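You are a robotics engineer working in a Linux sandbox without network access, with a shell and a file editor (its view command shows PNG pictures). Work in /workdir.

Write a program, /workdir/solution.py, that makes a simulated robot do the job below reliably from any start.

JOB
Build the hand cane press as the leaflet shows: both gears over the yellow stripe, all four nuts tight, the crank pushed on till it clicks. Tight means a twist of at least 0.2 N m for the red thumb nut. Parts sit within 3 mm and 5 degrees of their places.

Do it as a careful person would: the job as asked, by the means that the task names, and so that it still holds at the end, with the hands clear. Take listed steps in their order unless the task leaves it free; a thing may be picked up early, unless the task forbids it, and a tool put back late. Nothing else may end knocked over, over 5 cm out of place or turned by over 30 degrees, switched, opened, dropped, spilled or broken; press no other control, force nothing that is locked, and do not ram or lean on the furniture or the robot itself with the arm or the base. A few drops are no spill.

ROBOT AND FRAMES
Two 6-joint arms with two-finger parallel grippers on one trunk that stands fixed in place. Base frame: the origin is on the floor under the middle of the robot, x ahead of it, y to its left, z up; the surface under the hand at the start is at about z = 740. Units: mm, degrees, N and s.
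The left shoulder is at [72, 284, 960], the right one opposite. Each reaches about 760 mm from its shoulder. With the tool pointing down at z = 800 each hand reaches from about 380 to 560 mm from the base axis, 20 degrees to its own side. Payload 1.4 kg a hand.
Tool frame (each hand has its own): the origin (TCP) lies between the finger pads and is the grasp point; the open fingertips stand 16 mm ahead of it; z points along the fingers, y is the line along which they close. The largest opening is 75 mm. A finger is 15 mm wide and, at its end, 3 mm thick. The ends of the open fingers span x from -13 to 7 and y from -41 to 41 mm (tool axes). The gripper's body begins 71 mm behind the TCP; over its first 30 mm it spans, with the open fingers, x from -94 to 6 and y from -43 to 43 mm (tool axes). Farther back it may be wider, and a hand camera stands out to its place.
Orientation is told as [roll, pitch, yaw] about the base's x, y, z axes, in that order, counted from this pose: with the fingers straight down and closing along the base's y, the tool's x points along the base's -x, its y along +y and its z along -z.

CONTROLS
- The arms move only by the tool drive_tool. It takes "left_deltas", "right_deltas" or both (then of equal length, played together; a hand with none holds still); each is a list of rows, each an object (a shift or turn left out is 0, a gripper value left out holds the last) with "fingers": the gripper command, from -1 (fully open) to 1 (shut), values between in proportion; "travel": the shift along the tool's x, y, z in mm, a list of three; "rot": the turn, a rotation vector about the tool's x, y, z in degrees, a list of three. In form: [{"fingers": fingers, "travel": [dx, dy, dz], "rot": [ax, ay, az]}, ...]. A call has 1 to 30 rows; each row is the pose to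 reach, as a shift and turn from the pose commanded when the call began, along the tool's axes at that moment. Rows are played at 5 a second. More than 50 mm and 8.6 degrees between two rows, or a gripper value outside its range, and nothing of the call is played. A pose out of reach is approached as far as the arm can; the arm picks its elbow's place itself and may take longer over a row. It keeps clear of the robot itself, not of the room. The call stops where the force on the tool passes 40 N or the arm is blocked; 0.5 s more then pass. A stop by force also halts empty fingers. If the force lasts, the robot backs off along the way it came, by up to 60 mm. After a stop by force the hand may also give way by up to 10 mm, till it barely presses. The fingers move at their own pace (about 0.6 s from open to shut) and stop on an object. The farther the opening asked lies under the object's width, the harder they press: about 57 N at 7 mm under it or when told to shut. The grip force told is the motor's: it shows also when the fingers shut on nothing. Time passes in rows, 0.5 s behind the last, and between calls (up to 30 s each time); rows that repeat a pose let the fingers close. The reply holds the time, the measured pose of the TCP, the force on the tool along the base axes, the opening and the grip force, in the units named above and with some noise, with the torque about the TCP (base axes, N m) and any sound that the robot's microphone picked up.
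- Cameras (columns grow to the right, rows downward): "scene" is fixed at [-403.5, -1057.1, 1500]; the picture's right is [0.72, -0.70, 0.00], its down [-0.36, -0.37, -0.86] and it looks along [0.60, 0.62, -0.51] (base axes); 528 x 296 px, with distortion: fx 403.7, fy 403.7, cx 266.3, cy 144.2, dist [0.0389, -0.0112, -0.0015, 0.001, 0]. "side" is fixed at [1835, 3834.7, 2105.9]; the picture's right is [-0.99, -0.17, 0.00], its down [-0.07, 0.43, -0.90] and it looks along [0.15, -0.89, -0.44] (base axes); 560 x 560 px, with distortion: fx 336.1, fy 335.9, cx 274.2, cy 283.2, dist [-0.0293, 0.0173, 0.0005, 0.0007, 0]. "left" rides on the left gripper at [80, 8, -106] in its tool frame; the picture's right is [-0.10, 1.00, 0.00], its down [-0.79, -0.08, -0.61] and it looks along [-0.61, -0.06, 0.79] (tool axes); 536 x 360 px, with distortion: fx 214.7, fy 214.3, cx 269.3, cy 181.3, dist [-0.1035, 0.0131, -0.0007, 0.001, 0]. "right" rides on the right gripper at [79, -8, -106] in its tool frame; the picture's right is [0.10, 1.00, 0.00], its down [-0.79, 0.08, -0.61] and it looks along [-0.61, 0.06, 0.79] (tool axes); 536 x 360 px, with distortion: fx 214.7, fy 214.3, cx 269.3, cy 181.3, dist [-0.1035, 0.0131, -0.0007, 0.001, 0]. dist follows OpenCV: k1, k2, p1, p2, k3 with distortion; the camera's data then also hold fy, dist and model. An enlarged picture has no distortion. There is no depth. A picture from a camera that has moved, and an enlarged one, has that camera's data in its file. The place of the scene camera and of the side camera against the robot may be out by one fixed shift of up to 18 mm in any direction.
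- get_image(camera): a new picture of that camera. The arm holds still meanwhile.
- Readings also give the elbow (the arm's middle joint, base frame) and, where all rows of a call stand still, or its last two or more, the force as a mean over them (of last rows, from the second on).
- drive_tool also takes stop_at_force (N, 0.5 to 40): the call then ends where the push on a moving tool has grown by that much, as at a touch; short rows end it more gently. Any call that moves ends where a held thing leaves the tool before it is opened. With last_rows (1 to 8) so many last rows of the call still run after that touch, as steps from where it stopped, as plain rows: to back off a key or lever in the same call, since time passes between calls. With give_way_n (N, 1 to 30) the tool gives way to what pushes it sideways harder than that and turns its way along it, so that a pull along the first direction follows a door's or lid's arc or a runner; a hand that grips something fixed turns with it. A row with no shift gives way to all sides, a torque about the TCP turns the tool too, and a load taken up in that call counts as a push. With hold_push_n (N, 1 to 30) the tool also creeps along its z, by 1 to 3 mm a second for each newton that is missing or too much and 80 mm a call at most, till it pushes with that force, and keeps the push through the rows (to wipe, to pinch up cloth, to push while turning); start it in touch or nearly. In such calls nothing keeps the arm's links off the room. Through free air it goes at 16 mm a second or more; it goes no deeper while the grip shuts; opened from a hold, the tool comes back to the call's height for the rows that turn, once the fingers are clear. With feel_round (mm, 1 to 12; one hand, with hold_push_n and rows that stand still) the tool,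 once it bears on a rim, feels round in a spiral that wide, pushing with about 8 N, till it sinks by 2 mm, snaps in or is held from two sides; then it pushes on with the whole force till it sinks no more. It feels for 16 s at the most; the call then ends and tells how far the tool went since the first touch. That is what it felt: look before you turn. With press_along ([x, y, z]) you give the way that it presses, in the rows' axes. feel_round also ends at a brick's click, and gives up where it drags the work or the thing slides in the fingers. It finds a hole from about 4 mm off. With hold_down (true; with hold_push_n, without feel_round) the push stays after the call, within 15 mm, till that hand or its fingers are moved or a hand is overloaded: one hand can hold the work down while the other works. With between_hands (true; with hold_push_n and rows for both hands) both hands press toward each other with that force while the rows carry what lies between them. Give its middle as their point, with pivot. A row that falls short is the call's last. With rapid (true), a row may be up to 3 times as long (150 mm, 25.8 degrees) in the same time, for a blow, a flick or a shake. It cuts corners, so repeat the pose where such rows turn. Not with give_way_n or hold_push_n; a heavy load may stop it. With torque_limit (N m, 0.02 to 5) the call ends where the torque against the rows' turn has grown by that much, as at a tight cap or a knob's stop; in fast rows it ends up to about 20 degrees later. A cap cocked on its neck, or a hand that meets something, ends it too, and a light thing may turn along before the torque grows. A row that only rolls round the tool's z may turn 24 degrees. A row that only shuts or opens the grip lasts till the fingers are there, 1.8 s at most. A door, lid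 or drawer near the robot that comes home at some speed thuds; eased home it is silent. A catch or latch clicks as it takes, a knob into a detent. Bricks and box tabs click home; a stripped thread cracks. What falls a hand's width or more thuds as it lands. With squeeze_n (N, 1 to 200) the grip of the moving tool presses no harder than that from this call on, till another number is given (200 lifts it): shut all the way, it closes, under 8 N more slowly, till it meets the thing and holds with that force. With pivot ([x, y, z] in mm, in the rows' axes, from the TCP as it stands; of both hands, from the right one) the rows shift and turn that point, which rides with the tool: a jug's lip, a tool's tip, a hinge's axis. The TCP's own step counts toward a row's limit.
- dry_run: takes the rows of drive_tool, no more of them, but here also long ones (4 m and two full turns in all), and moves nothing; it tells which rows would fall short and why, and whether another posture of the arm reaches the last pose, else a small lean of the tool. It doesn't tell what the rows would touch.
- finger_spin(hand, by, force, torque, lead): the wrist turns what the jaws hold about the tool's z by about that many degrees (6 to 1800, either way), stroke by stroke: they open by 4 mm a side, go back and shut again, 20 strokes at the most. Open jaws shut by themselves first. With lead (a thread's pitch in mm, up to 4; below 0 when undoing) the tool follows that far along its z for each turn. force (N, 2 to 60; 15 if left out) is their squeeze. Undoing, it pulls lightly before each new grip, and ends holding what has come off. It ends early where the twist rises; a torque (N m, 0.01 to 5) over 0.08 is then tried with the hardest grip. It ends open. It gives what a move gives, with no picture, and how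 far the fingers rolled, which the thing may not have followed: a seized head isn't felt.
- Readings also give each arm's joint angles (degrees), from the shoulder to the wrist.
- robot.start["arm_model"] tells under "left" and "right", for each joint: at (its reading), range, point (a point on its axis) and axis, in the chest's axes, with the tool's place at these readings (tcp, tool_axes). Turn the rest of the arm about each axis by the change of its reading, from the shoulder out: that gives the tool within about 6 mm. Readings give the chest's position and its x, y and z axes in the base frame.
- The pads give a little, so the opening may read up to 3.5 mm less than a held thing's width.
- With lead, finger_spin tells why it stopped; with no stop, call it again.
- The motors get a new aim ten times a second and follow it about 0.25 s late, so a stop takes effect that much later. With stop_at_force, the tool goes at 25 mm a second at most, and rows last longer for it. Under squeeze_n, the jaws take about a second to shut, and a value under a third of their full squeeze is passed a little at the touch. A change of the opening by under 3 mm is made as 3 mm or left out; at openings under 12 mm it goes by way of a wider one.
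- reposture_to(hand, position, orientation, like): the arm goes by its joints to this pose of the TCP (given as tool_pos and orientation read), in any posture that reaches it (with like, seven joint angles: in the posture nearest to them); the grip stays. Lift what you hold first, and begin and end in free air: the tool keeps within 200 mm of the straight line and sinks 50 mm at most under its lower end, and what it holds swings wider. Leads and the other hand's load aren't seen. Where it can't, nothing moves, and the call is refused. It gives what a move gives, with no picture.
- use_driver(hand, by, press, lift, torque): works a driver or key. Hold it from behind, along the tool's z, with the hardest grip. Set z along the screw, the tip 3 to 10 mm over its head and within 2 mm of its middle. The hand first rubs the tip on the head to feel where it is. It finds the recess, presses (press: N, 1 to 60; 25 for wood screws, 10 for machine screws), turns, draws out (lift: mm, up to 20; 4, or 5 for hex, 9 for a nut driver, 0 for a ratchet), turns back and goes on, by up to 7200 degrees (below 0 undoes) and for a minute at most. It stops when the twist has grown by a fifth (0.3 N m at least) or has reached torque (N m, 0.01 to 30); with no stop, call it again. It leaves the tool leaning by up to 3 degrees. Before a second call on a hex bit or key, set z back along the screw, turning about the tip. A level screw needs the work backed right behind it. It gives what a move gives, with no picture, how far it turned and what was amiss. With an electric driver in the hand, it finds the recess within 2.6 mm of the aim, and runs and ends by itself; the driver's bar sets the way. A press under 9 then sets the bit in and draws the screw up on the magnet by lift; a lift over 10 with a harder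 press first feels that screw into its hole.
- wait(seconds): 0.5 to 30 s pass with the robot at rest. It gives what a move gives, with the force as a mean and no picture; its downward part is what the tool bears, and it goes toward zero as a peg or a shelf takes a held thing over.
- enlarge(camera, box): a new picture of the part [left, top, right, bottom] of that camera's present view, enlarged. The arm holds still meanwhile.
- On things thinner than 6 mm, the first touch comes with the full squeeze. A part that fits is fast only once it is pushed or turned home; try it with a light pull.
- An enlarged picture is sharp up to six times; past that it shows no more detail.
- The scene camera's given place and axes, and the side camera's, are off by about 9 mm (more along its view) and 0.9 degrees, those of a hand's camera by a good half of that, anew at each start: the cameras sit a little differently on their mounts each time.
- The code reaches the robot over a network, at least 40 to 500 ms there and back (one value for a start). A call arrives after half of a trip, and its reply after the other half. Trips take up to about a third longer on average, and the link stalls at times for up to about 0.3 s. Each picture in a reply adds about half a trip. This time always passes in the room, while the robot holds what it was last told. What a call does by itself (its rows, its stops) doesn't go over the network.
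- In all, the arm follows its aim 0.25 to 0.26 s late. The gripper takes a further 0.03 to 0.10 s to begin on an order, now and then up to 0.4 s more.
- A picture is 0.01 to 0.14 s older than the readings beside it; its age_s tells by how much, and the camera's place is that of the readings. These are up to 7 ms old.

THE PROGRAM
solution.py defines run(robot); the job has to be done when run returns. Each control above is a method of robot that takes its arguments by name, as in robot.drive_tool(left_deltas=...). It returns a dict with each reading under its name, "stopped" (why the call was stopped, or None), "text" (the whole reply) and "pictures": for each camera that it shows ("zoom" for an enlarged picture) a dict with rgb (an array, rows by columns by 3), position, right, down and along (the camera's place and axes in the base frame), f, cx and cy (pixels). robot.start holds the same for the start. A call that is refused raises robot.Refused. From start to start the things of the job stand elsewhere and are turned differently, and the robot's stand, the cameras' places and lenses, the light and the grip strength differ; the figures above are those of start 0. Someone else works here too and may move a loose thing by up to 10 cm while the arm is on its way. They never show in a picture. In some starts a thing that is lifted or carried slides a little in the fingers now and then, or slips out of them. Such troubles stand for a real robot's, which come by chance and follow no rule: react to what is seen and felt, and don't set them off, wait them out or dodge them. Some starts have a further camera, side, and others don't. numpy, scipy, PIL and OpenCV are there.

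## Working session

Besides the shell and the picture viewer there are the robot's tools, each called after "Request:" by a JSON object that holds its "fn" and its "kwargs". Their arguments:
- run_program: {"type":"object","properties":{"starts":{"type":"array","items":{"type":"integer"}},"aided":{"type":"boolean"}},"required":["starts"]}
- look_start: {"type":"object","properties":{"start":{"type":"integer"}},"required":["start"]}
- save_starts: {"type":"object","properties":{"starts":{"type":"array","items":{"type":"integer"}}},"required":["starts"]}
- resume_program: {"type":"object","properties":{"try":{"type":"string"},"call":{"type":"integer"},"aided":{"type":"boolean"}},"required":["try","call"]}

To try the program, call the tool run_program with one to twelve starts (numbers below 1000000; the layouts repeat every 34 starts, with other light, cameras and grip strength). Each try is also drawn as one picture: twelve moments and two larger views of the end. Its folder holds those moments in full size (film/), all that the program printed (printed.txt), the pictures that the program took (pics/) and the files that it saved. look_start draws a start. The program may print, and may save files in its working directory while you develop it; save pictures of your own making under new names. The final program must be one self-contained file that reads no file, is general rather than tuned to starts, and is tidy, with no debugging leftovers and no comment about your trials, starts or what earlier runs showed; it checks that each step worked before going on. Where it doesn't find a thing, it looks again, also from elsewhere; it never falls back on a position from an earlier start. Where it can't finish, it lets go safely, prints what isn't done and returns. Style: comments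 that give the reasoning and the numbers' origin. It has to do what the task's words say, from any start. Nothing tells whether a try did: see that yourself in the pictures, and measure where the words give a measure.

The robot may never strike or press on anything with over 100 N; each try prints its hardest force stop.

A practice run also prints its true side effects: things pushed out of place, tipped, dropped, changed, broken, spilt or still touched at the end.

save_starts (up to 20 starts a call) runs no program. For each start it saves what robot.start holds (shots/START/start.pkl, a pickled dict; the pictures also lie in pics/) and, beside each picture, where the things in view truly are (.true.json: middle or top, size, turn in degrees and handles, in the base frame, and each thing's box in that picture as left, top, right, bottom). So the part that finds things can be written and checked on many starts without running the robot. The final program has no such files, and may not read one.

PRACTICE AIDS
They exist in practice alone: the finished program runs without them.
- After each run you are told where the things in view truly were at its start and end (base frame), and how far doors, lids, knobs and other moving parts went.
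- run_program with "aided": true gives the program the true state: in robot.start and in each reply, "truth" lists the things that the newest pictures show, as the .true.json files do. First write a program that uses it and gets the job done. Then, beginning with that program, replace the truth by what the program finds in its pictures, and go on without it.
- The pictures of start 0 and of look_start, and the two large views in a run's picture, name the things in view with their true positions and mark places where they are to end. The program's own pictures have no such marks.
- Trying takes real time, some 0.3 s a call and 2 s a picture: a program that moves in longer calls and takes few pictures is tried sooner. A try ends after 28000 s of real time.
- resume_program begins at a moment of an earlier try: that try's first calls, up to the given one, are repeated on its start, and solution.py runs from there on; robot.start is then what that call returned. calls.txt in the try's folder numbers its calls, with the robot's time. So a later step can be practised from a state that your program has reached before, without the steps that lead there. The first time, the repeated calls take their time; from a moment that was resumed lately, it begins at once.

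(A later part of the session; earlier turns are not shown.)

```bash
cd /workdir; cat src/50_vision.py src/60_hand.py
```

```text
# ----------------------------------------------------------------------------
# Pictures, and fitting a shape's edges to them
# ----------------------------------------------------------------------------
def ramp(value, zero, one):
    return np.clip((value - zero) / (one - zero), 0, 1)


# Each camera's gains are set so that the table top shows as TABLE_RGB. Colours are then told by
# x = log(red / green), y = log(green / blue) and brightness v; wood has x 0.1 to 0.4, y 0.25 to 0.65.
TABLE_RGB = np.array([160.0, 117, 80])
COLOURS = {
    'green': lambda x, y, v: ramp(x, -0.1, -0.3) * ramp(y, 0.0, 0.15),
    'red': lambda x, y, v: ramp(x - 0.3 * y, 0.5, 0.75),
    'brass': lambda x, y, v: ramp(y, 0.62, 0.8) * ramp(x, 0.1, 0.2) * ramp(x, 1.0, 0.8),
    'yellow': lambda x, y, v: ramp(y, 0.62, 0.8) * ramp(x - 0.1 * y, 0.18, 0.08),
    'grey': lambda x, y, v: ramp(np.abs(y), 0.28, 0.16) * ramp(np.abs(x), 0.25, 0.15),
    'white': lambda x, y, v: COLOURS['grey'](x, y, v) * ramp(v, 80, 130),
    'dark': lambda x, y, v: ramp(v, 90, 65) * ramp(y, 0.75, 0.6) * ramp(np.abs(x - 0.2), 0.5, 0.35),
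    'grey or dark': lambda x, y, v: np.maximum(COLOURS['grey'](x, y, v), COLOURS['dark'](x, y, v)),
    'green or red': lambda x, y, v: np.maximum(COLOURS['green'](x, y, v), COLOURS['red'](x, y, v)),
    'wood': lambda x, y, v: ramp(np.abs(y - 0.46), 0.28, 0.2) * ramp(np.abs(x - 0.27), 0.26, 0.2) * ramp(v, 55, 75),
    'board': lambda x, y, v: COLOURS['wood'](x, y, v) * ramp(y - 1.8 * x, -0.04, 0.04),
}


def camera_pose(data):
    u, _, v = np.linalg.svd(np.array([data['right'], data['down'], data['along']]).T)
    return pose(data['position'], u @ v)


def sample(image, u):
    u = u.astype(np.float32)
    return cv2.remap(image, u[..., 0], u[..., 1], cv2.INTER_LINEAR, borderMode=cv2.BORDER_REPLICATE)


class Picture:
    """An enlarged (so undistorted) picture. camera: its best known pose; screens: what hides the view."""

    def __init__(self, data, camera, screens, gains):
        self.camera, self.eye, self.screens, self.gains = camera, camera[:3, 3], list(screens), gains
        self.f, self.middle = data['f'], np.array([data['cx'], data['cy']])
        self.rgb = cv2.GaussianBlur(data['rgb'].astype(np.float32), (0, 0), 0.9)
        self.size = np.array(self.rgb.shape[1::-1])
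        self.gx = cv2.Sobel(self.rgb, cv2.CV_32F, 1, 0, ksize=3, scale=1 / 8)
        self.gy = cv2.Sobel(self.rgb, cv2.CV_32F, 0, 1, ksize=3, scale=1 / 8)
        self.maps = {}

    def project(self, points):
        X = (points - self.eye) @ self.camera[:3, :3]
        depth = np.maximum(X[..., 2], 1.0)
        return X[..., :2] / depth[..., None] * self.f + self.middle, depth

    def ray(self, u):
        x = (np.asarray(u) - self.middle) / self.f
        return np.concatenate([x, np.ones_like(x[..., :1])], -1) @ self.camera[:3, :3].T

    def on_level(self, u, z):
        ray = self.ray(u)
        return self.eye + ray * ((z - self.eye[2]) / np.minimum(ray[..., 2], -0.02))[..., None]

    def inside(self, u, margin=2):
        return np.all((u >= margin) & (u <= self.size - 1 - margin), axis=-1)

    def shows(self, points, screens=()):
        u, depth = self.project(points)
        seen = self.inside(u) & (depth > 20)
        screens = [*self.screens, *screens]
        if screens and seen.any():
            # Only a screen whose ball comes near the bundle of rays needs the full test.
            middle = points[seen].mean(0)
            ray, balls = middle - self.eye, np.array([T[:3, :3] @ shape.middle + T[:3, 3] for shape, T, _ in screens])
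            apart = norm(self.eye + np.clip((balls - self.eye) @ ray / (ray @ ray), 0, 1)[:, None] * ray - balls)
            for (shape, T, grown), room in zip(screens, apart - norm(points[seen] - middle).max()):
                if room < shape.radius + 3:
                    back = inv(T)
                    seen[seen] = ~shape.hides(apply(back, points[seen]), apply(back, self.eye), grown)
        return seen

    def colour(self, name):
        """How well each pixel suits a colour, from 0 to 1."""
        if name not in self.maps:
            r, g, b = (self.rgb * self.gains + 6).astype(np.float32).transpose(2, 0, 1)
            self.maps[name] = COLOURS[name](np.log(r / g), np.log(g / b), np.maximum(r, g))
        return self.maps[name]

    def shrunk(self, image, scale):
        return cv2.resize(image, None, fx=scale, fy=scale, interpolation=cv2.INTER_AREA)

    def ridges(self, scale):
        """Edge strength in 8 directions, shrunk and smeared so that a rough guess still meets it."""
        if scale in self.maps:
            return self.maps[scale]
        fine = min(1.0, 3 * scale)
        rgb = self.shrunk(self.rgb, fine)
        gx, gy = [cv2.Sobel(rgb, cv2.CV_32F, *d, ksize=3, scale=1 / 8) / (rgb + 25) for d in ((1, 0), (0, 1))]
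        xx, xy, yy = (gx * gx).sum(2), (gx * gy).sum(2), (gy * gy).sum(2)
        maps, size = [], self.shrunk(self.rgb, scale).shape[1::-1]
        for a in np.arange(8) * np.pi / 8:
            along = np.maximum(float(np.cos(a) ** 2) * xx + float(np.sin(2 * a)) * xy + float(np.sin(a) ** 2) * yy, 0)
            e = np.maximum(np.sqrt(along) - 1.5 * np.sqrt(np.maximum(xx + yy - along, 0)), 0)
            e = cv2.dilate((e / (e + 0.04)).astype(np.float32), np.ones((5, 5)))
            maps.append(cv2.resize(e, size, interpolation=cv2.INTER_AREA))
        return self.maps.setdefault(scale, np.array(maps))


class Edges:
    """A shape's edge samples that a picture should show, with the picture's edges near each."""

    def __init__(self, picture, shape, T, reach, colour=None, screens=(), most=400):
        k, outline = shape.seen_edges(apply(inv(T), picture.eye), most)
        X = apply(T, shape.points[k])
        u, depth = picture.project(X)
        tangent = picture.project(X + 0.1 * shape.tangents[k] @ T[:3, :3].T)[0] - u
        keep = picture.shows(X, screens) & (norm(tangent) * depth / picture.f > 0.025)
        self.share = keep.mean() if len(k) else 0.0
        self.index, self.outline, self.X, self.u, depth, tangent = [a[keep] for a in (k, outline, X, u, depth, unit(tangent))]
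        self.count = len(self.index)
        if not self.count:
            return
        n = np.c_[tangent[:, 1], -tangent[:, 0]]
        out = picture.project(self.X + 0.1 * (shape.n1 + shape.n2)[self.index] @ T[:3, :3].T)[0] - self.u
        self.n = n * np.where(np.sum(out * n, axis=1) < 0, -1, 1)[:, None]
        x = (self.u - picture.middle) / picture.f
        # Pixels along the normal for each mm and degree that the shape is nudged.
        J = (np.c_[self.n, -np.sum(self.n * x, axis=1)] * (picture.f / depth)[:, None]) @ picture.camera[:3, :3].T
        self.J = np.c_[J, np.radians(np.cross(self.X - T[:3, 3], J))]
        # A shiny part shows its own colour only on faces that look up.
        normals = np.stack([shape.n1[self.index], shape.n2[self.index]]) @ T[:3, :3].T
        tinted = np.any((np.sum(normals * (picture.eye - self.X), axis=-1) > 0) & (normals[..., 2] > 0.5), axis=0)
        self._search(picture, reach, colour, shape.plain[self.index] & (tinted | (not shape.shiny)), shape.shiny)

    def _search(self, picture, reach, colour, plain, shiny):
        steps = np.arange(-reach - 1, reach + 2)
        n = self.n[:, None].astype(np.float32)
        grid = self.u[:, None] + steps[:, None] * n
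        gx, gy = sample(picture.gx, grid), sample(picture.gy, grid)
        along, across = gx * n[..., :1] + gy * n[..., 1:], gx * n[..., 1:] - gy * n[..., :1]
        # The place of an edge comes from the plain gradient, its weight from the contrast.
        size = norm(along)
        a, b, c = size[:, :-2], size[:, 1:-1], size[:, 2:]
        peak = (b >= a) & (b > c)
        offset = steps[1:-1] + np.where(peak, 0.5 * (a - c) / np.minimum(a - 2 * b + c, -1e-6), 0)
        level = sample(picture.rgb, grid) + 25
        e = np.maximum(norm(along / level) - 1.2 * norm(across / level) - 0.004, 0)[:, 1:-1] * peak
        weight = e / (e + 0.04)
        if colour:
            inner, outer = [sample(picture.colour(colour), grid[:, 1:-1] + s * n) for s in (-3, 3)]
            suits = np.where(self.outline[:, None], inner * (1 - 0.5 * outer), (np.maximum if shiny else np.minimum)(inner, outer))
            weight = weight * np.where(plain[:, None], 0.1 + 0.9 * suits, 1)
        best = np.argsort(-weight, axis=1)[:, :4]
        self.offset, self.weight = np.take_along_axis(offset, best, 1), np.take_along_axis(weight, best, 1)

    def solve(self, widths, stiffness, pull):
        """The nudge that best lays the samples on edges, each choosing softly among its candidates."""
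        step = np.zeros(6)
        for width in widths:
            p = self.weight * np.exp(-0.5 * ((self.offset - (self.J @ step)[:, None]) / width) ** 2)
            total = p.sum(1)
            self.met = total / (total + 0.1)
            self.aim = (p * self.offset).sum(1) / (total + 1e-9)
            self.trust = 0.2 * self.met / width ** 2      # neighbouring samples err alike: one in five counts
            self.information = (self.J.T * self.trust) @ self.J
            step = np.linalg.solve(self.information + stiffness, (self.J.T * self.trust) @ self.aim + stiffness @ pull)
        return step


def springs(mm, degrees, axes=None):
    """Stiffness of a belief about a pose that is good to so many mm and degrees along the given axes."""
    K = np.diag(1 / np.r_[np.broadcast_to(mm, 3), np.broadcast_to(degrees, 3)] ** 2.0)
    if axes is None:
        return K
    R = np.kron(np.eye(2), axes)
    return R @ K @ R.T


def fit(picture, shape, T, stiffness, reaches, colour=None, screens=(), belief=None, most=400):
    """Refines pose T. Returns it with the share of its visible edges that were met, and those edges."""
    belief = T if belief is None else belief
    for reach in reaches:
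        edges = Edges(picture, shape, T, reach, colour, screens, most)
        if edges.count < 20:
            return T, 0.0, edges
        T = nudge(T, edges.solve(np.geomspace(reach / 2, max(reach / 5, 0.9), 4), stiffness, gap(T, belief)))
    return T, edges.met.mean(), edges


def guesses(picture, shape, colour, poses, window, count, grain=0.1):
    """Slides each pose over the picture by up to window radii; returns the best few that differ.

    The score adds edges met and the part's colour inside its outline, less that colour just outside.
    """
    middles = poses[:, :3, :3] @ shape.middle + poses[:, :3, 3]
    radius = shape.radius * picture.f / max(np.median(picture.project(middles)[1]), 60)
    scale = min(1.0, 1.25 ** -round(np.log(grain * radius) / np.log(1.25)))      # in steps, so that the maps are shared
    half = int(np.ceil(window * radius * scale))
    tint = picture.shrunk(picture.colour(colour), scale)
    maps = np.concatenate([picture.ridges(scale), tint[None]])
    maps = np.pad((maps * 255).astype(np.uint8), ((0, 0), (2 * half + 1,) * 2, (2 * half + 1,) * 2), constant_values=40)
    windows = np.lib.stride_tricks.sliding_window_view(maps, (2 * half + 1,) * 2, axis=(1, 2))

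    def project(points):
        return (picture.project(points @ poses[:, :3, :3].transpose(0, 2, 1) + poses[:, None, :3, 3])[0] + 0.5) * scale - 0.5

    def mean(layer, u, counted=None):
        x, y = [np.clip(np.round(u[..., k]).astype(int) + half + 1, 0, windows.shape[2 - k] - 1) for k in (0, 1)]
        counted = np.ones(x.shape, bool) if counted is None else counted
        total = (windows[layer, y, x] * counted[..., None, None]).sum(1, dtype=np.uint16)
        return total / (255.0 * np.maximum(counted.sum(1), 1))[:, None, None]

    views = [shape.view(d) for d in np.einsum('nji,nj->ni', poses[:, :3, :3], picture.eye - middles)]
    edge, rim, skin = [np.array(a) for a in zip(*views)]
    u = project(shape.points[edge])
    t = project(shape.points[edge] + shape.tangents[edge]) - u
    score = mean(np.round(np.arctan2(-t[..., 0], t[..., 1]) * 8 / np.pi).astype(int) % 8, u)
    u = project(shape.points[rim])
    out = unit(project(shape.points[rim] + shape.n1[rim] + shape.n2[rim]) - u)
    inner = mean(8, project(shape.skin[skin]), shape.coloured(skin, poses[:, 2, :3]))
    score += 0.4 * (inner + (inner if shape.shiny else mean(8, u - out)) - mean(8, u + 1.5 * out))
    score = score.reshape(len(poses), -1)
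    found = []
    for i in np.argsort(-score.max(1))[:20 * count]:
        slid = np.array(np.divmod(score[i].argmax(), 2 * half + 1))[::-1] - half
        T = poses[i].copy()
        T[:3, 3] += picture.camera[:3, :2] @ slid * picture.project(middles[i])[1] / (scale * picture.f)
        if all(norm(apply(T, shape.probes) - apply(other, shape.probes)).max() > 0.3 * shape.radius for other in found):
            found.append(T)
        if len(found) == count:
            break
    return found


# ----------------------------------------------------------------------------
# One arm with its gripper and camera. All poses here are true ones, as far as
# they are known; the motors' readings differ from them by self.error(q).
# ----------------------------------------------------------------------------
WIDEST = 75.0
# How far each joint's aim has to lead before friction lets it move, in degrees (from the readings).
DEADBAND = np.array([0.3, 0.8, 0.65, 0.6, 0.55, 0.55])
# Shaking the aim to and fro, less each row, leaves the joints in the middle of their dead bands.
# The signs make the joints' effects on the tool partly cancel.
SHAKE = DEADBAND * (1, 1, -1, -1, 1, 1)
FADING = (2.5, -2.2, 1.9, -1.6, 1.3, -1.0, 0.7, 0.0)
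GIVE = np.degrees(1 / np.array([80, 80, 80, 10, 10, 10.0]))      # degrees that a joint yields for each N m
FINGER_SHAPES = [Shape([p * (1, s, 1) for p in finger_pieces(0)], pitch=30) for s in (1, -1)]
BODY_SHAPE = Shape([box((-94, 8), (-45, 45), (-101, -65))], pitch=30)


class Hand:
    def __init__(self, robot, name):
        self.robot, self.name, self.side, self.reply = robot, name, SIDES[name], robot.start
        self.optics = robot.start['pictures'][name]
        self.told_mount = inv(self.read_pose()) @ camera_pose(self.optics)
        self.mount = self.told_mount        # the camera in tool axes
        self.gains = np.ones(3)             # the camera's colour correction
        self.offsets = np.zeros(6)          # true joint angles less read ones
        self.bias = np.zeros(6)             # what the aims must lead by at rest, beyond the load's share
        self.weight = 0.0                   # of the load, in N
        self.push = np.zeros(3)             # the force that the load is to press with, in N
        self.command = self.read_pose()
        self.read_q = joints(self.side, self.command)
        self.stopped = None
        self.part, self.held = None, None   # what it carries, and that part's pose in tool axes
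        self.width = 0.0                    # the opening when it took that part

    # -- state ---------------------------------------------------------------
    def reading(self, key):
        return np.array(self.reply[f'{self.name}_{key}'], float)

    def read_pose(self):
        axes = Rotation.from_euler('xyz', self.reading('orientation'), degrees=True).as_matrix()
        return pose(self.reading('tool_pos'), axes @ TOOL_DOWN)

    def error(self, q):
        return self.offsets + sag(q)

    @property
    def q(self):
        return self.read_q + self.error(self.read_q)

    def droop(self, q):
        """How far the motors' aim has to lie beyond posture q to bear the load and to push there.

        The joints are soft, so this pushes straight where an aim beyond the work would bend the wrist.
        """
        force = self.weight * UP + self.push
        if not force.any():
            return self.bias
        point = 14 * UP if self.part is None else self.held[:3, 3]      # the fingertips, or the load's middle
        return self.bias + GIVE * np.degrees(levers(self.side, q, point) @ force / 1000)

    @property
    def tool(self):
        return forward(self.side, self.q)

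    @property
    def opening(self):
        return float(self.reading('opening'))

    def take(self, reply, command):
        self.reply, self.stopped = reply, reply['stopped']
        self.read_q = joints(self.side, self.read_pose())
        self.command = self.read_pose() if self.stopped or command is None else command

    # -- motion --------------------------------------------------------------
    def rows(self, aims, opening=None):
        """drive_tool rows for a list of joint aims, and the command that they end at."""
        poses = forward(self.side, np.array([q - self.error(q) + self.droop(q) for q in aims]))
        rows = [{'travel': D[:3, 3].tolist(), 'rot': rotvec(D[:3, :3]).tolist()} for D in inv(self.command) @ poses]
        if opening is not None:
            for row in rows:
                row['fingers'] = float(np.clip(1 - 2 * opening / WIDEST, -1, 1))
        return rows, poses[-1]

    def spaced(self, aims, rapid=False):
        """The aims with more put in between where a row would be too long for drive_tool."""
        last, longer = joints(self.side, self.command), 3 if rapid else 1
        last, out = last + self.error(last) - self.droop(last), []
        for q in aims:
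            for n in itertools.count(1):
                steps = np.linspace(last, q, n + 1)
                T = forward(self.side, steps + [self.droop(s) for s in steps])
                if norm(np.diff(T[:, :3, 3], axis=0)).max() < 46 * longer and max(
                        norm(rotvec(a[:3, :3].T @ b[:3, :3])) for a, b in zip(T, T[1:])) < 7.9 * longer:
                    break
            out += list(steps[1:])
            last = q
        return out

    def play(self, aims, opening=None, **options):
        """Plays joint aims, one a row. False if the robot stopped on the way."""
        aims = self.spaced(aims, options.get('rapid'))
        for i in range(0, len(aims), 30):
            rows, command = self.rows(aims[i:i + 30], opening)
            self.take(self.robot.drive_tool(**{self.name + '_deltas': rows}, **options), command)
            if self.stopped:
                return False
        return True

    def led(self, path):
        """Aims for a path of joint angles: each joint that has to move is led by its dead band."""
        aims, stuck = [], self.q
        for q in path:
            moves = np.abs(q - stuck) > 0.12
            aims.append(q + DEADBAND * np.sign(q - stuck) * moves)
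            stuck = np.where(moves, q, stuck)
        return aims

    def straight(self, start, end, mm=25, degrees=5):
        return joints(self.side, np.array(line(start, end, mm, degrees)))

    def glide(self, T, mm=25, opening=None, **options):
        return self.play(self.led(self.straight(self.tool, T, mm)), opening, **options)

    def settle(self, T, within=1.0, tries=3, fading=FADING):
        """Brings the tool to rest at T by the readings, as near as friction allows. Returns the distance left."""
        q = joints(self.side, T)
        for _ in range(tries):
            if norm(gap(self.tool, T)[:3]) < within or not self.play([q + k * SHAKE for k in fading]):
                break
            self.bias = np.clip(self.bias + 0.4 * (q - self.q), -1, 1)
        return norm(gap(self.tool, T)[:3])

    def rattle(self, T, push, shakes=(1.5, -1.5, 1.5, -1.5, 0)):
        """Aims at T, pushes (N) and shakes: the joints don't stick, and what it holds finds a hole 2 mm off."""
        self.push = push
        self.play([joints(self.side, T) + k * SHAKE for k in shakes])
        self.push = np.zeros(3)

    def relax(self):
        """Aims where the arm stands, so that it no longer pushes or carries anything."""
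        self.push, self.weight = np.zeros(3), 0.0
        self.play([self.q] * 2)

    @staticmethod
    def squared(held, planned):
        """A part's pose in the hand once the pads have centred it and turned it square to them."""
        R = least_turn(held[:3, :3] @ planned[1, :3], Y_AXIS) @ held[:3, :3]
        pinched = inv(planned)[:3, 3]
        return pose(apply(held, pinched) * (1, 0, 1) - R @ pinched, R)

    def grip(self, opening, **options):
        """Moves the fingers alone; such a row lasts till they are there."""
        row = {'fingers': float(np.clip(1 - 2 * opening / WIDEST, -1, 1))}
        self.take(self.robot.drive_tool(**{self.name + '_deltas': [row]}, **options), self.command)

    def resync(self):
        """Gives the arm an absolute aim where it stands, so that the command is known again."""
        T = self.read_pose()
        angles = Rotation.from_matrix(T[:3, :3] @ TOOL_DOWN).as_euler('xyz', degrees=True)
        self.take(self.robot.reposture_to(hand=self.name, position=T[:3, 3].tolist(), orientation=angles.tolist()), T)

    # -- sight ---------------------------------------------------------------
    def screens(self, tool, grown=1.0):
        half = self.opening / 2
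        return [(FINGER_SHAPES[0], tool @ shift(y=half), grown), (FINGER_SHAPES[1], tool @ shift(y=-half), grown),
                (BODY_SHAPE, tool, 3.0)]

    def look(self, points=None, margin=15):
        """An enlarged picture round the points with so many mm to spare, or of the whole view."""
        size = np.array(self.optics['rgb'].shape[1::-1])
        low, high = np.zeros(2), size
        if points is not None:
            X = apply(inv(self.tool @ self.mount), np.atleast_2d(points))
            depth = np.maximum(X[:, 2:], 40)
            x = np.clip(np.vstack([(X[:, :2] + s * margin) / depth for s in (-1, 1)]), -1.5, 1.5)
            r2, (k1, k2) = np.sum(x * x, axis=1, keepdims=True), self.optics['dist'][:2]
            u = x * (1 + k1 * r2 + k2 * r2 ** 2) * self.optics['f'] + (self.optics['cx'], self.optics['cy'])
            low, high = np.clip(u.min(0), 0, size), np.clip(u.max(0), 0, size)
            half = np.maximum((high - low) / 2, (45, 30))      # six times enlarged is the most that is sharp
            middle = np.clip((low + high) / 2, half, size - half)
            low, high = middle - half, middle + half
        data = self.robot.enlarge(camera=self.name, box=[int(round(v)) for v in (*low, *high)])['pictures']['zoom']
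        # The picture's own camera pose is fresher than the last reply's readings.
        self.read_q = joints(self.side, camera_pose(data) @ inv(self.told_mount))
        tool = self.tool
        return Picture(data, tool @ self.mount, self.screens(tool), self.gains)

    def find_mount(self):
        """Learns where the camera truly sits on the hand from where it sees the fingers."""
        fingers = Shape(mirrored(finger_pieces(self.opening), 'y'))
        tool = self.tool
        picture = self.look(apply(tool, fingers.corners[fingers.corners[:, 2] > -50]), 8)
        picture.screens = [(BODY_SHAPE, tool, 3.0)]
        # The mounts are off by some 5 mm and half a degree.
        T, score, _ = fit(picture, fingers, tool, springs(4, 0.5), (24, 16, 10, 6, 4), 'dark', most=600)
        self.mount = inv(T) @ picture.camera
        return score


def drive_both(hands, aims, openings=(None, None), **options):
    """Plays a list of aims for each hand together; the shorter list waits at its end."""
    aims = [hand.spaced(a) for hand, a in zip(hands, aims)]
    count = max(len(a) for a in aims)
    aims = [a + a[-1:] * (count - len(a)) for a in aims]
    for i in range(0, count, 30):
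        calls = [hand.rows(a[i:i + 30], o) for hand, a, o in zip(hands, aims, openings)]
        reply = hands[0].robot.drive_tool(**{h.name + '_deltas': rows for h, (rows, _) in zip(hands, calls)}, **options)
        for hand, (_, command) in zip(hands, calls):
            hand.take(reply, command)
        if reply['stopped']:
            return False
    return True
```

```bash
cd /workdir; cat src/75_find.py src/80_grips.py
```

```text
# ----------------------------------------------------------------------------
# Recognising parts in a picture
# ----------------------------------------------------------------------------
def likeness(picture, kind, T, screens=()):
    """How well the picture bears out a part at pose T, from 0 to 1, and the share of it that is in view."""
    edges = Edges(picture, kind.shape, T, 3, kind.colour, screens)
    seen = kind.shape.seen_skin(apply(inv(T), picture.eye), 150)
    skin = apply(T, kind.shape.skin[seen[kind.shape.coloured(seen, T[2, :3])]])
    skin = skin[picture.shows(skin, screens)]
    if edges.count < 20 or len(skin) < 10:
        return 0.0, 0.0
    met = (edges.weight * np.exp(-0.5 * (edges.offset / 1.2) ** 2)).sum(1)
    met = met / (met + 0.1)
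    tint = sample(picture.colour(kind.colour), picture.project(skin)[0][None]).mean()
    rim = edges.outline / (edges.outline.sum() + 1)
    around = sample(picture.colour(kind.colour), (edges.u + 5 * edges.n)[None])[0] @ rim
    return (met.mean() + met @ rim) / 2 * (0.4 + 0.6 * tint) * (1 - 0.3 * ramp(around, 0.25, 0.6)), edges.share


def refine(picture, kind, T, stiffness, mm, screens=(), belief=None):
    """Fits a part whose edges may lie so many mm off in the picture."""
    per_mm = picture.f / picture.project(apply(T, kind.shape.middle))[1]
    reaches = np.geomspace(max(mm * per_mm, 4), 3, 3 + (mm * per_mm > 12)).astype(int)
    T = fit(picture, kind.shape, T, stiffness, reaches, kind.colour, screens, belief, 200)[0]
    if kind is NUT and per_mm > 3:      # from near, its ribs show; glare often hides the red of its top
        return max([fit(picture, kind.shape, T @ turn('z', a), stiffness, (8, 5, 3, 3), None, screens) for a in (0, 10, -10)],
                   key=lambda found: found[1])[0]
    return T


def recognise(picture, kind, pixel, screens=()):
    """The best (likeness, pose) for a part of this kind that lies on the table at about this pixel."""
    shape, best = kind.shape, (0.0, None)
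    foot = TABLE_Z + BOARD + (5 if kind in (SHORT, LONG) else -2)      # rollers lie in cradles; a few parts are off the boards
    for leaning in (False, True)[:1 + kind.leans]:
        turns = kind.any_way() if leaning else kind.flat
        middles = turns @ shape.middle
        poses = np.tile(np.eye(4), (len(turns), 1, 1))
        poses[:, :3, :3] = turns
        poses[:, :3, 3] = picture.on_level(np.tile(pixel, (len(turns), 1)), foot - kind.lowest(turns) + middles[:, 2]) - middles
        for T in guesses(picture, shape, kind.colour, poses, 0.5, 8 if leaning else 4, 0.08):
            T[:3, 3] += (picture.eye - T[:3, 3]) * (foot - kind.lowest(T[:3, :3]) - T[2, 3]) / (picture.eye - T[:3, 3])[2]
            T = refine(picture, kind, T, springs((10, 10, 3), 10 if leaning else (0.6, 0.6, 10)), 0.1 * shape.radius + 2, screens)
            score, share = likeness(picture, kind, T, screens)
            # Most parts lie flat and the right way up; a part that is mostly hidden proves little.
            score *= min(1, 0.1 + share) * (1 - 0.04 * leaning - 0.08 * ramp((T @ kind.twins)[:, 2, 2].max(), 0.7, -0.5))
            score *= 1 - 0.5 * ramp(abs(T[2, 3] + kind.lowest(T[:3, :3]) - foot), 10, 25)
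            if score > best[0]:
                best = (score, T)
        if best[0] > kind.sure + 0.05 or best[0] < 0.25:
            break
    return best


def outline_mask(picture, shape, T):
    mask = np.zeros(picture.size[::-1], np.uint8)
    for piece in shape.pieces:
        u, depth = picture.project(apply(T, piece))
        if depth.min() > 20:
            cv2.fillConvexPoly(mask, cv2.convexHull(np.clip(u, -5000, 5000).round().astype(np.int32)), 1)
    spare = int(np.clip(4 * picture.f / picture.project(apply(T, shape.middle))[1], 1, 20))      # 4 mm
    return cv2.dilate(mask, np.ones((2 * spare + 1,) * 2)) > 0


def spots(picture, kind, zone, most):
    """Pixels in the zone (a mask) round which there is enough of the kind's colour to be such a part."""
    scale = 0.25
    tint = picture.shrunk(picture.colour(kind.colour) * zone, scale)
    rows, columns = np.indices(tint.shape)
    pixels = (np.dstack([columns, rows]) + 0.5) / scale - 0.5
    per_mm = scale * picture.f / picture.project(picture.on_level(pixels, TABLE_Z + 20))[1]
    sides = np.sort(np.ptp(kind.shape.corners, axis=0))
    sigma = 0.5 * kind.shape.radius * np.median(per_mm)
    # The colour's area within a Gaussian window, against that of the part's smallest face.
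    area = cv2.GaussianBlur(tint / per_mm ** 2, (0, 0), sigma, borderType=cv2.BORDER_CONSTANT) * 2 * np.pi * sigma ** 2
    found = []
    while len(found) < most and area.max() > 0.3 * sides[0] * sides[1]:
        at = np.unravel_index(area.argmax(), area.shape)
        found.append(pixels[at])
        area[np.hypot(rows - at[0], columns - at[1]) < 1.1 * kind.shape.radius * per_mm[at]] = 0
    return found


class Part:
    def __init__(self, kind, T):
        self.kind, self.pose, self.fitted = kind, T, False
        self.rise = 0.0      # how much higher than that it showed in the last close look, by the arm's errors

    @property
    def middle(self):
        return apply(self.pose, self.kind.shape.middle)

    def overlaps(self, other):
        """Whether the two would fill the same room, so that one of them is a mistake."""
        small, large = sorted((self, other), key=lambda part: part.kind.shape.radius)
        points = apply(inv(large.pose) @ small.pose, small.kind.shape.skin[::5])
        return np.mean(large.kind.shape.distance(points) < 3) > 0.3


class Ground:
    """The table top and the two boards as convex outlines in the base's x and y, from their colours."""
    CELL = 3.0

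    def __init__(self, pictures, bench):
        self.bench = bench
        cells = np.stack(np.meshgrid(np.arange(-570, 570, self.CELL), np.arange(-390, 240, self.CELL), [BOARD / 2]), -1)[:, :, 0]
        self.cells = apply(bench, cells)
        votes = np.zeros((3,) + cells.shape[:2])
        for picture in pictures:
            u, depth = picture.project(self.cells)
            hidden = np.any([outline_mask(picture, shape, T) for shape, T, _ in picture.screens + [(FRAME, bench, 0)]], axis=0)
            weight = picture.inside(u) * (1 - sample(hidden.astype(np.float32), u)) * (300 / np.maximum(depth, 150)) ** 4
            votes += weight * np.array([np.ones_like(weight), *[sample(picture.colour(c), u) for c in ('wood', 'board')]])
        seen, wood, board = votes
        board = self.patches(board > 0.5 * seen + 0.01, 5)
        self.boards = [self.rectangle(self.cells[half]) for half in (board & (cells[..., 0] < 0), board & (cells[..., 0] > 0))
                       if half.sum() * self.CELL ** 2 > 100 ** 2]
        self.table = cv2.convexHull(self.cells[board | self.patches(wood > 0.5 * seen + 0.01, 11)][:, :2].astype(np.float32))[:, 0]

    def patches(self, mask, thinnest):
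        """A mask without streaks under so many cells wide, and without patches under 60 mm square."""
        mask = cv2.morphologyEx(mask.astype(np.uint8), cv2.MORPH_CLOSE, np.ones((3, 3)))
        labels, stats = cv2.connectedComponentsWithStats(cv2.morphologyEx(mask, cv2.MORPH_OPEN, np.ones((thinnest,) * 2)))[1:3]
        return (labels > 0) & (stats[:, 4] * self.CELL ** 2 > 60 ** 2)[labels]

    @staticmethod
    def rectangle(points):
        """The rectangle round the points along whose sides most of them lie; parts may hide its corners."""
        turns = rot('z', np.arange(0, 90, 0.5))[:, :2, :2]
        turned = points[::3, :2] @ turns
        low, high = turned.min(1), turned.max(1)
        k = ((turned < low[:, None] + 10) | (turned > high[:, None] - 10)).sum((1, 2)).argmax()
        return np.array([low[k], (high[k, 0], low[k, 1]), high[k], (low[k, 0], high[k, 1])]) @ turns[k].T

    @staticmethod
    def within(outline, points):
        """How far points lie inside a convex outline, in mm."""
        inward = unit((np.roll(outline, -1, axis=0) - outline) @ [[0, 1], [-1, 0]])
        inward *= np.sign(np.sum((outline.mean(0) - outline) * inward, axis=1))[:, None]
        return (points[..., :2] @ inward.T - np.sum(outline * inward, axis=1)).min(-1)

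    def on_board(self, points):
        return np.max([self.within(b, points) for b in self.boards] + [np.full(points.shape[:-1], -1e3)], axis=0)

    def height(self, points):
        """The level of what lies beneath; a board's edge is known to a few mm only."""
        return TABLE_Z + BOARD * ramp(self.on_board(points), -5, -1)

    def beyond(self, points):
        """How far points lie behind the far edge of the nearer board, where the leaflet and the wall begin."""
        local = apply(inv(self.bench), points)
        ends = [apply(inv(self.bench), np.c_[b, np.zeros(4)]) for b in self.boards]
        far = [max([e[:, 1].max() for e in ends if s * e[:, 0].mean() > 0] + [80]) for s in (-1, 1)]
        return local[..., 1] - np.where(local[..., 0] < -150, far[0], far[1])

    def zone(self, picture):
        """The pixels in which a part that lies on the table could show."""
        points = picture.on_level(np.dstack(np.indices(picture.size[::-1])[::-1]), TABLE_Z + 15)
        return (self.within(self.table, points) > -15) & (self.beyond(points) < 12)


def long_end(pictures, T):
    """How much steel shows where only the long roller has a shaft; the two are alike otherwise."""
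    steel = [0.5]
    for picture in pictures:
        if picture.shows(apply(T, [(-50, 0, 0), (100, 0, 0)])).all():
            end = apply(refine(picture, SHORT, T, springs(5, 2), 6), [(x, 0, 0) for x in range(84, 101, 2)])
            steel.append(sample(picture.colour(SHORT.colour), picture.project(end)[0][None]).mean())
    return np.mean(steel)


def find_parts(pictures, ground, press, known):
    """Looks for all parts that are not among the known ones; returns those found."""
    zones, screens, parts = [ground.zone(picture) for picture in pictures], [], list(known)

    def explain(shape, T):
        screens.append((shape, T, 1.0))
        for picture, zone in zip(pictures, zones):
            zone &= ~outline_mask(picture, shape, T)

    for picture, zone in zip(pictures, zones):
        for shape, T, _ in picture.screens:
            zone &= ~outline_mask(picture, shape, T)
    for shape, T in [(FRAME, press)] + [(part.kind.shape, part.pose) for part in known]:
        explain(shape, T)
    for kind in KINDS:
        missing = kind.count - sum(kind is (SHORT if part.kind is LONG else part.kind) for part in parts)
        if not missing:
            continue
        # Spots far from a picture's border go first: there the whole part shows.
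        places = [(picture, u) for picture, zone in zip(pictures, zones) for u in spots(picture, kind, zone, missing + 3)]
        places.sort(key=lambda place: -np.minimum(place[1], place[0].size - place[1]).min() / place[0].f)
        found = []
        for picture, u in places:
            sure = [part for score, part in found if score > kind.sure]
            if len(sure) >= missing:
                break
            if any(outline_mask(picture, kind.shape, part.pose)[int(u[1]), int(u[0])] for part in sure):
                continue
            score, T = recognise(picture, kind, u, screens)
            if (score > kind.sure - 0.2 and ground.within(ground.table, T[:3, 3]) > -8 and ground.beyond(T[:3, 3]) < 5
                    and not any(Part(kind, T).overlaps(other) for other in parts)):
                rivals = [entry for entry in found if Part(kind, T).overlaps(entry[1])]
                if all(score > entry[0] for entry in rivals):
                    found = [entry for entry in found if entry not in rivals] + [(score, Part(kind, T))]
        for score, part in sorted(found, key=lambda entry: -entry[0])[:missing]:
            parts.append(part)
            explain(kind.shape, part.pose)
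    rollers = [part for part in parts[len(known):] if part.kind is SHORT]
    if rollers and not any(part.kind is LONG for part in known):
        ends = [long_end(pictures, part.pose) for part in rollers]
        if max(ends) > 0.5 or sum(part.kind is SHORT for part in parts) == 2:
            rollers[np.argmax(ends)].kind = LONG
    return parts[len(known):]


# ----------------------------------------------------------------------------
# The room that a hand takes up, the grips on each kind of part, and the parts' places
# ----------------------------------------------------------------------------
PLAY = 5.0        # room between each open finger and the part
AMPLE = 8.0       # more clearance than this makes no difference


def hand_samples():
    """Points on one finger, and on the rest of the hand, each with the margin it needs as a fourth column."""
    tip = prism('z', [16], [(-6, 0), (6, 0), (6, 3), (-6, 3)])      # the fingertips stand 16 mm ahead of the TCP
    first, *others = finger_pieces(0)
    end, root = Shape([np.vstack([tip, first]), others[0]], pitch=4), Shape(others[1:], pitch=9)
    finger = [np.vstack([s.points[s.sharp], s.skin]) for s in (end, root)]
    finger = np.vstack([np.c_[p, np.full(len(p), margin)] for p, margin in zip(finger, (0.5, 1.5))])
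    body = Shape([box((-91, 4), (-40, 40), (-98, -70))], pitch=9)
    rack = box(np.linspace(-91, 3, 12), np.linspace(-36, 36, 9), [-69])      # close enough together to meet a stud
    rest = [(np.vstack([body.points, body.skin, rack]), 5), (lathe('z', [(z, 22) for z in range(-110, -200, -15)], (-44, 0), 10), 12),
            (np.linspace((-20, 0, -124), (80, 0, -116), 12), 8), ([(86, y, -114) for y in (-8, 8)], 14)]      # wrist, camera
    return finger, np.vstack([np.c_[p, np.full(len(p), margin)] for p, margin in rest])


FINGER_SAMPLES, BODY_SAMPLES = hand_samples()
HAND_SAMPLES = np.vstack([FINGER_SAMPLES, FINGER_SAMPLES * (1, -1, 1, 1), BODY_SAMPLES]).astype(np.float32)
HAND_OPENS = np.repeat(np.float32([0.5, -0.5, 0]), [len(FINGER_SAMPLES), len(FINGER_SAMPLES), len(BODY_SAMPLES)])


def hand_points(tools, openings):
    tools = np.asarray(tools, np.float32)
    points = HAND_SAMPLES[:, :3] @ tools[:, :3, :3].transpose(0, 2, 1) + tools[:, None, :3, 3]
    return points + (np.float32(openings).reshape(-1, 1) * HAND_OPENS)[..., None] * tools[:, None, :3, 1]


def room(points, margins, solids):
    """For each row of points, the least distance to the solids less the points' margins, at most AMPLE."""
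    out = np.full(len(points), AMPLE)
    reach = AMPLE + margins
    for shape, T in solids:
        corners = apply(T, shape.probes)
        rows, columns = np.nonzero(points[..., 2] - reach < corners[:, 2].max())
        near = points[rows, columns]
        for k in (0, 1):
            keep = np.abs(near[:, k] - corners[:, k].mean()) < np.ptp(corners[:, k]) / 2 + reach[columns]
            rows, columns, near = rows[keep], columns[keep], near[keep]
        for i in range(0, len(rows), 20000):
            part = slice(i, i + 20000)
            np.minimum.at(out, rows[part], shape.distance(apply(inv(T), near[part])) - margins[columns[part]])
    return out


def pinches(point, across, down, width, angles, backs, cost=0.0):
    """Grips that close along across, at point. The fingers point along down, turned about across by each
    of the angles; the TCP stays so many mm (backs) short of the point. Each is (tool pose, width, cost)."""
    for a, (rank, back), side in itertools.product(angles, enumerate(backs), (1, -1)):
        y, z = side * np.array(across), from_rotvec(np.array(across) * a) @ down
        yield pose(point - back * z, np.array([np.cross(y, z), y, z]).T), width, cost + 0.6 * rank


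def give_grips(kind, *families):
    """Keeps the grips that differ and in which only the pads touch the part. kind.grips[i, j] is grip i on twin j."""
    tools, widths, costs = [np.array(a) for a in zip(*itertools.chain(*families))]
    free = room(hand_points(tools, widths + 4), HAND_SAMPLES[:, 3], [(kind.shape, np.eye(4))]) > 0
    kept = []
    for i in np.flatnonzero(free):
        if not kept or np.abs((kind.twins @ tools[i])[:, None] - tools[kept]).max((2, 3)).min() > 0.01:
            kept.append(i)
    kind.grips, kind.widths, kind.grip_costs = kind.twins @ tools[kept][:, None], widths[kept], costs[kept]


def block_grips(half):
    """Across the faces, as it goes between the posts; or across a flange, to stand it up."""
    return (pinches((0, 0, half - 10), X_AXIS, -UP, 25, range(-180, 180, 10), (2, 6, 10, 14)),
            pinches((10.6, 0, half - 13.8), Y_AXIS, -X_AXIS, 40, range(-105, 106, 15), (0, 4), 2))


def roller_grips():
    """Across the body. The gear draws the centre of weight some 10 mm its way."""
    return [pinches((x, 0, 0), Y_AXIS, -UP, 49, range(-50, 51, 10), (2,), ((x + 10) / 25) ** 2) for x in range(-40, 41, 10)]


for block, half in ((BRASS, 13.8), (WHITE, 26.8), (BLACK, 12.8)):
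    give_grips(block, *block_grips(half))
for roller in (SHORT, LONG):
    give_grips(roller, *roller_grips())
give_grips(NUT, pinches((0, 0, 3), Y_AXIS, -UP, 26, range(-180, 180, 10), (6, 8)))
give_grips(BRIDGE, *[pinches((0, y, 3), X_AXIS, -UP, 22, range(-70, 71, 10), (6, 8.5, 11), y / 10) for y in (0, 15)])
give_grips(FEED, pinches((0, 0, 3), X_AXIS, -UP, 48, range(-70, 71, 10), (5, 7.5)),
           pinches((21, 0, 0), Y_AXIS, -UP, 31, range(-180, 180, 15), (3, 6), 2))
give_grips(PAN, *[pinches((x, 0, 2), Y_AXIS, -UP, 56, range(-50, 51, 10), (5, 8), (x / 35) ** 2) for x in range(0, 45, 4)])
give_grips(STRAINER, pinches((0, 0, 7), X_AXIS, -UP, 40, range(-60, 61, 10), (8.5, 11)),
           pinches((0, 0, 7), Y_AXIS, -UP, 3, range(-50, 51, 10), (8.5, 11), 1))
give_grips(CRANK, *[pinches((x, 0, 0), rot('x', a) @ Y_AXIS, -X_AXIS, 25, range(-120, 121, 15), [back], x / 3 - 5)
                    for a in range(0, 180, 30) for x, back in ((15, 4), (18, 6), (19, 9))],
           pinches((12, 0, 0), X_AXIS, -UP, 24, range(-150, 151, 15), (3, 6), 3),
           *[pinches((36, 0, -73), a, -X_AXIS, 20, range(-135, 136, 15), (5, 8), 4) for a in (Y_AXIS, UP)])


class Place:
    """Where a part belongs, in press axes. way: the offsets from there along which it comes in, the farthest
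    first; the hand looks and corrects at those listed in stations. drop: how far it may slide down by itself.
    lean: by how many degrees it is tipped about x at each offset, and spin: by how many for good."""

    def __init__(self, kind, where, way, stations, drop=0.0, lean=(), spin=0):
        self.kind, self.pose, self.stations, self.drop = kind, pose(where, rot('x', spin)), stations, drop
        self.way = [pose(np.add(where, offset), rot('x', spin + a)) for offset, a in itertools.zip_longest(way, lean, fillvalue=0)]
        self.part = None


def from_above(kind, where, mouths, drop=0.0):
    """mouths: the heights of its underside at which to look; it starts clear of the studs."""
    foot = where[2] + kind.lowest(np.eye(3))
    return Place(kind, where, [(0, 0, z - foot) for z in (STUD_TOP + 22, *mouths)], range(1, len(mouths) + 1), drop)


def leaflet():
    """The leaflet's steps in their order, each a list of places. The heights stack up from the parts' sizes."""
    sides, mouth = (CHEEK_X, -CHEEK_X), POST_TOP + 6
    return [[Place(PAN, (0, 0, FLOOR_TOP + 13.6), [(0, -85, 156), (0, 0, 152), (0, 0, 75), (0, 0, 14)], [1, 2], 3, (12, 12))],
            [from_above(STRAINER, (0, 0, FLOOR_TOP + 14), (mouth + 4, FLOOR_TOP + 35), 3)],
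            [from_above(BRASS, (x, 0, WALL_TOP + 15), (mouth,), 60) for x in sides],
            [from_above(SHORT, (0, 0, WALL_TOP + 29.5), (mouth, WALL_TOP + 32), 3)],
            [from_above(WHITE, (x, 0, WALL_TOP + 56), (mouth,), 30) for x in sides],
            [from_above(LONG, (0, 0, WALL_TOP + 83), (mouth, WALL_TOP + 86), 3)],
            [from_above(BLACK, (x, 0, WALL_TOP + 96), (mouth,), 22) for x in sides],
            [from_above(BRIDGE, (x, 0, POST_TOP + 7.5), (STUD_TOP + 5,), 3) for x in sides],
            [from_above(NUT, (x, y, POST_TOP + 22), (STUD_TOP + 4,)) for y in (STUD_Y, -STUD_Y) for x in sides],
            [Place(FEED, (0, PIN_Y, PIER_TOP + 12.5), [(0, -35, 110), (0, -35, 30), (0, -2, 23)], [2], 3)],
            # The roller turns, so one of these will do for the crank; best with its arm hanging down.
            [Place(CRANK, (86, 0, WALL_TOP + 83), [(45, 0, 40), (45, 0, 0), (23, 0, 0)], [2], spin=a) for a in range(-90, 121, 30)]]
```

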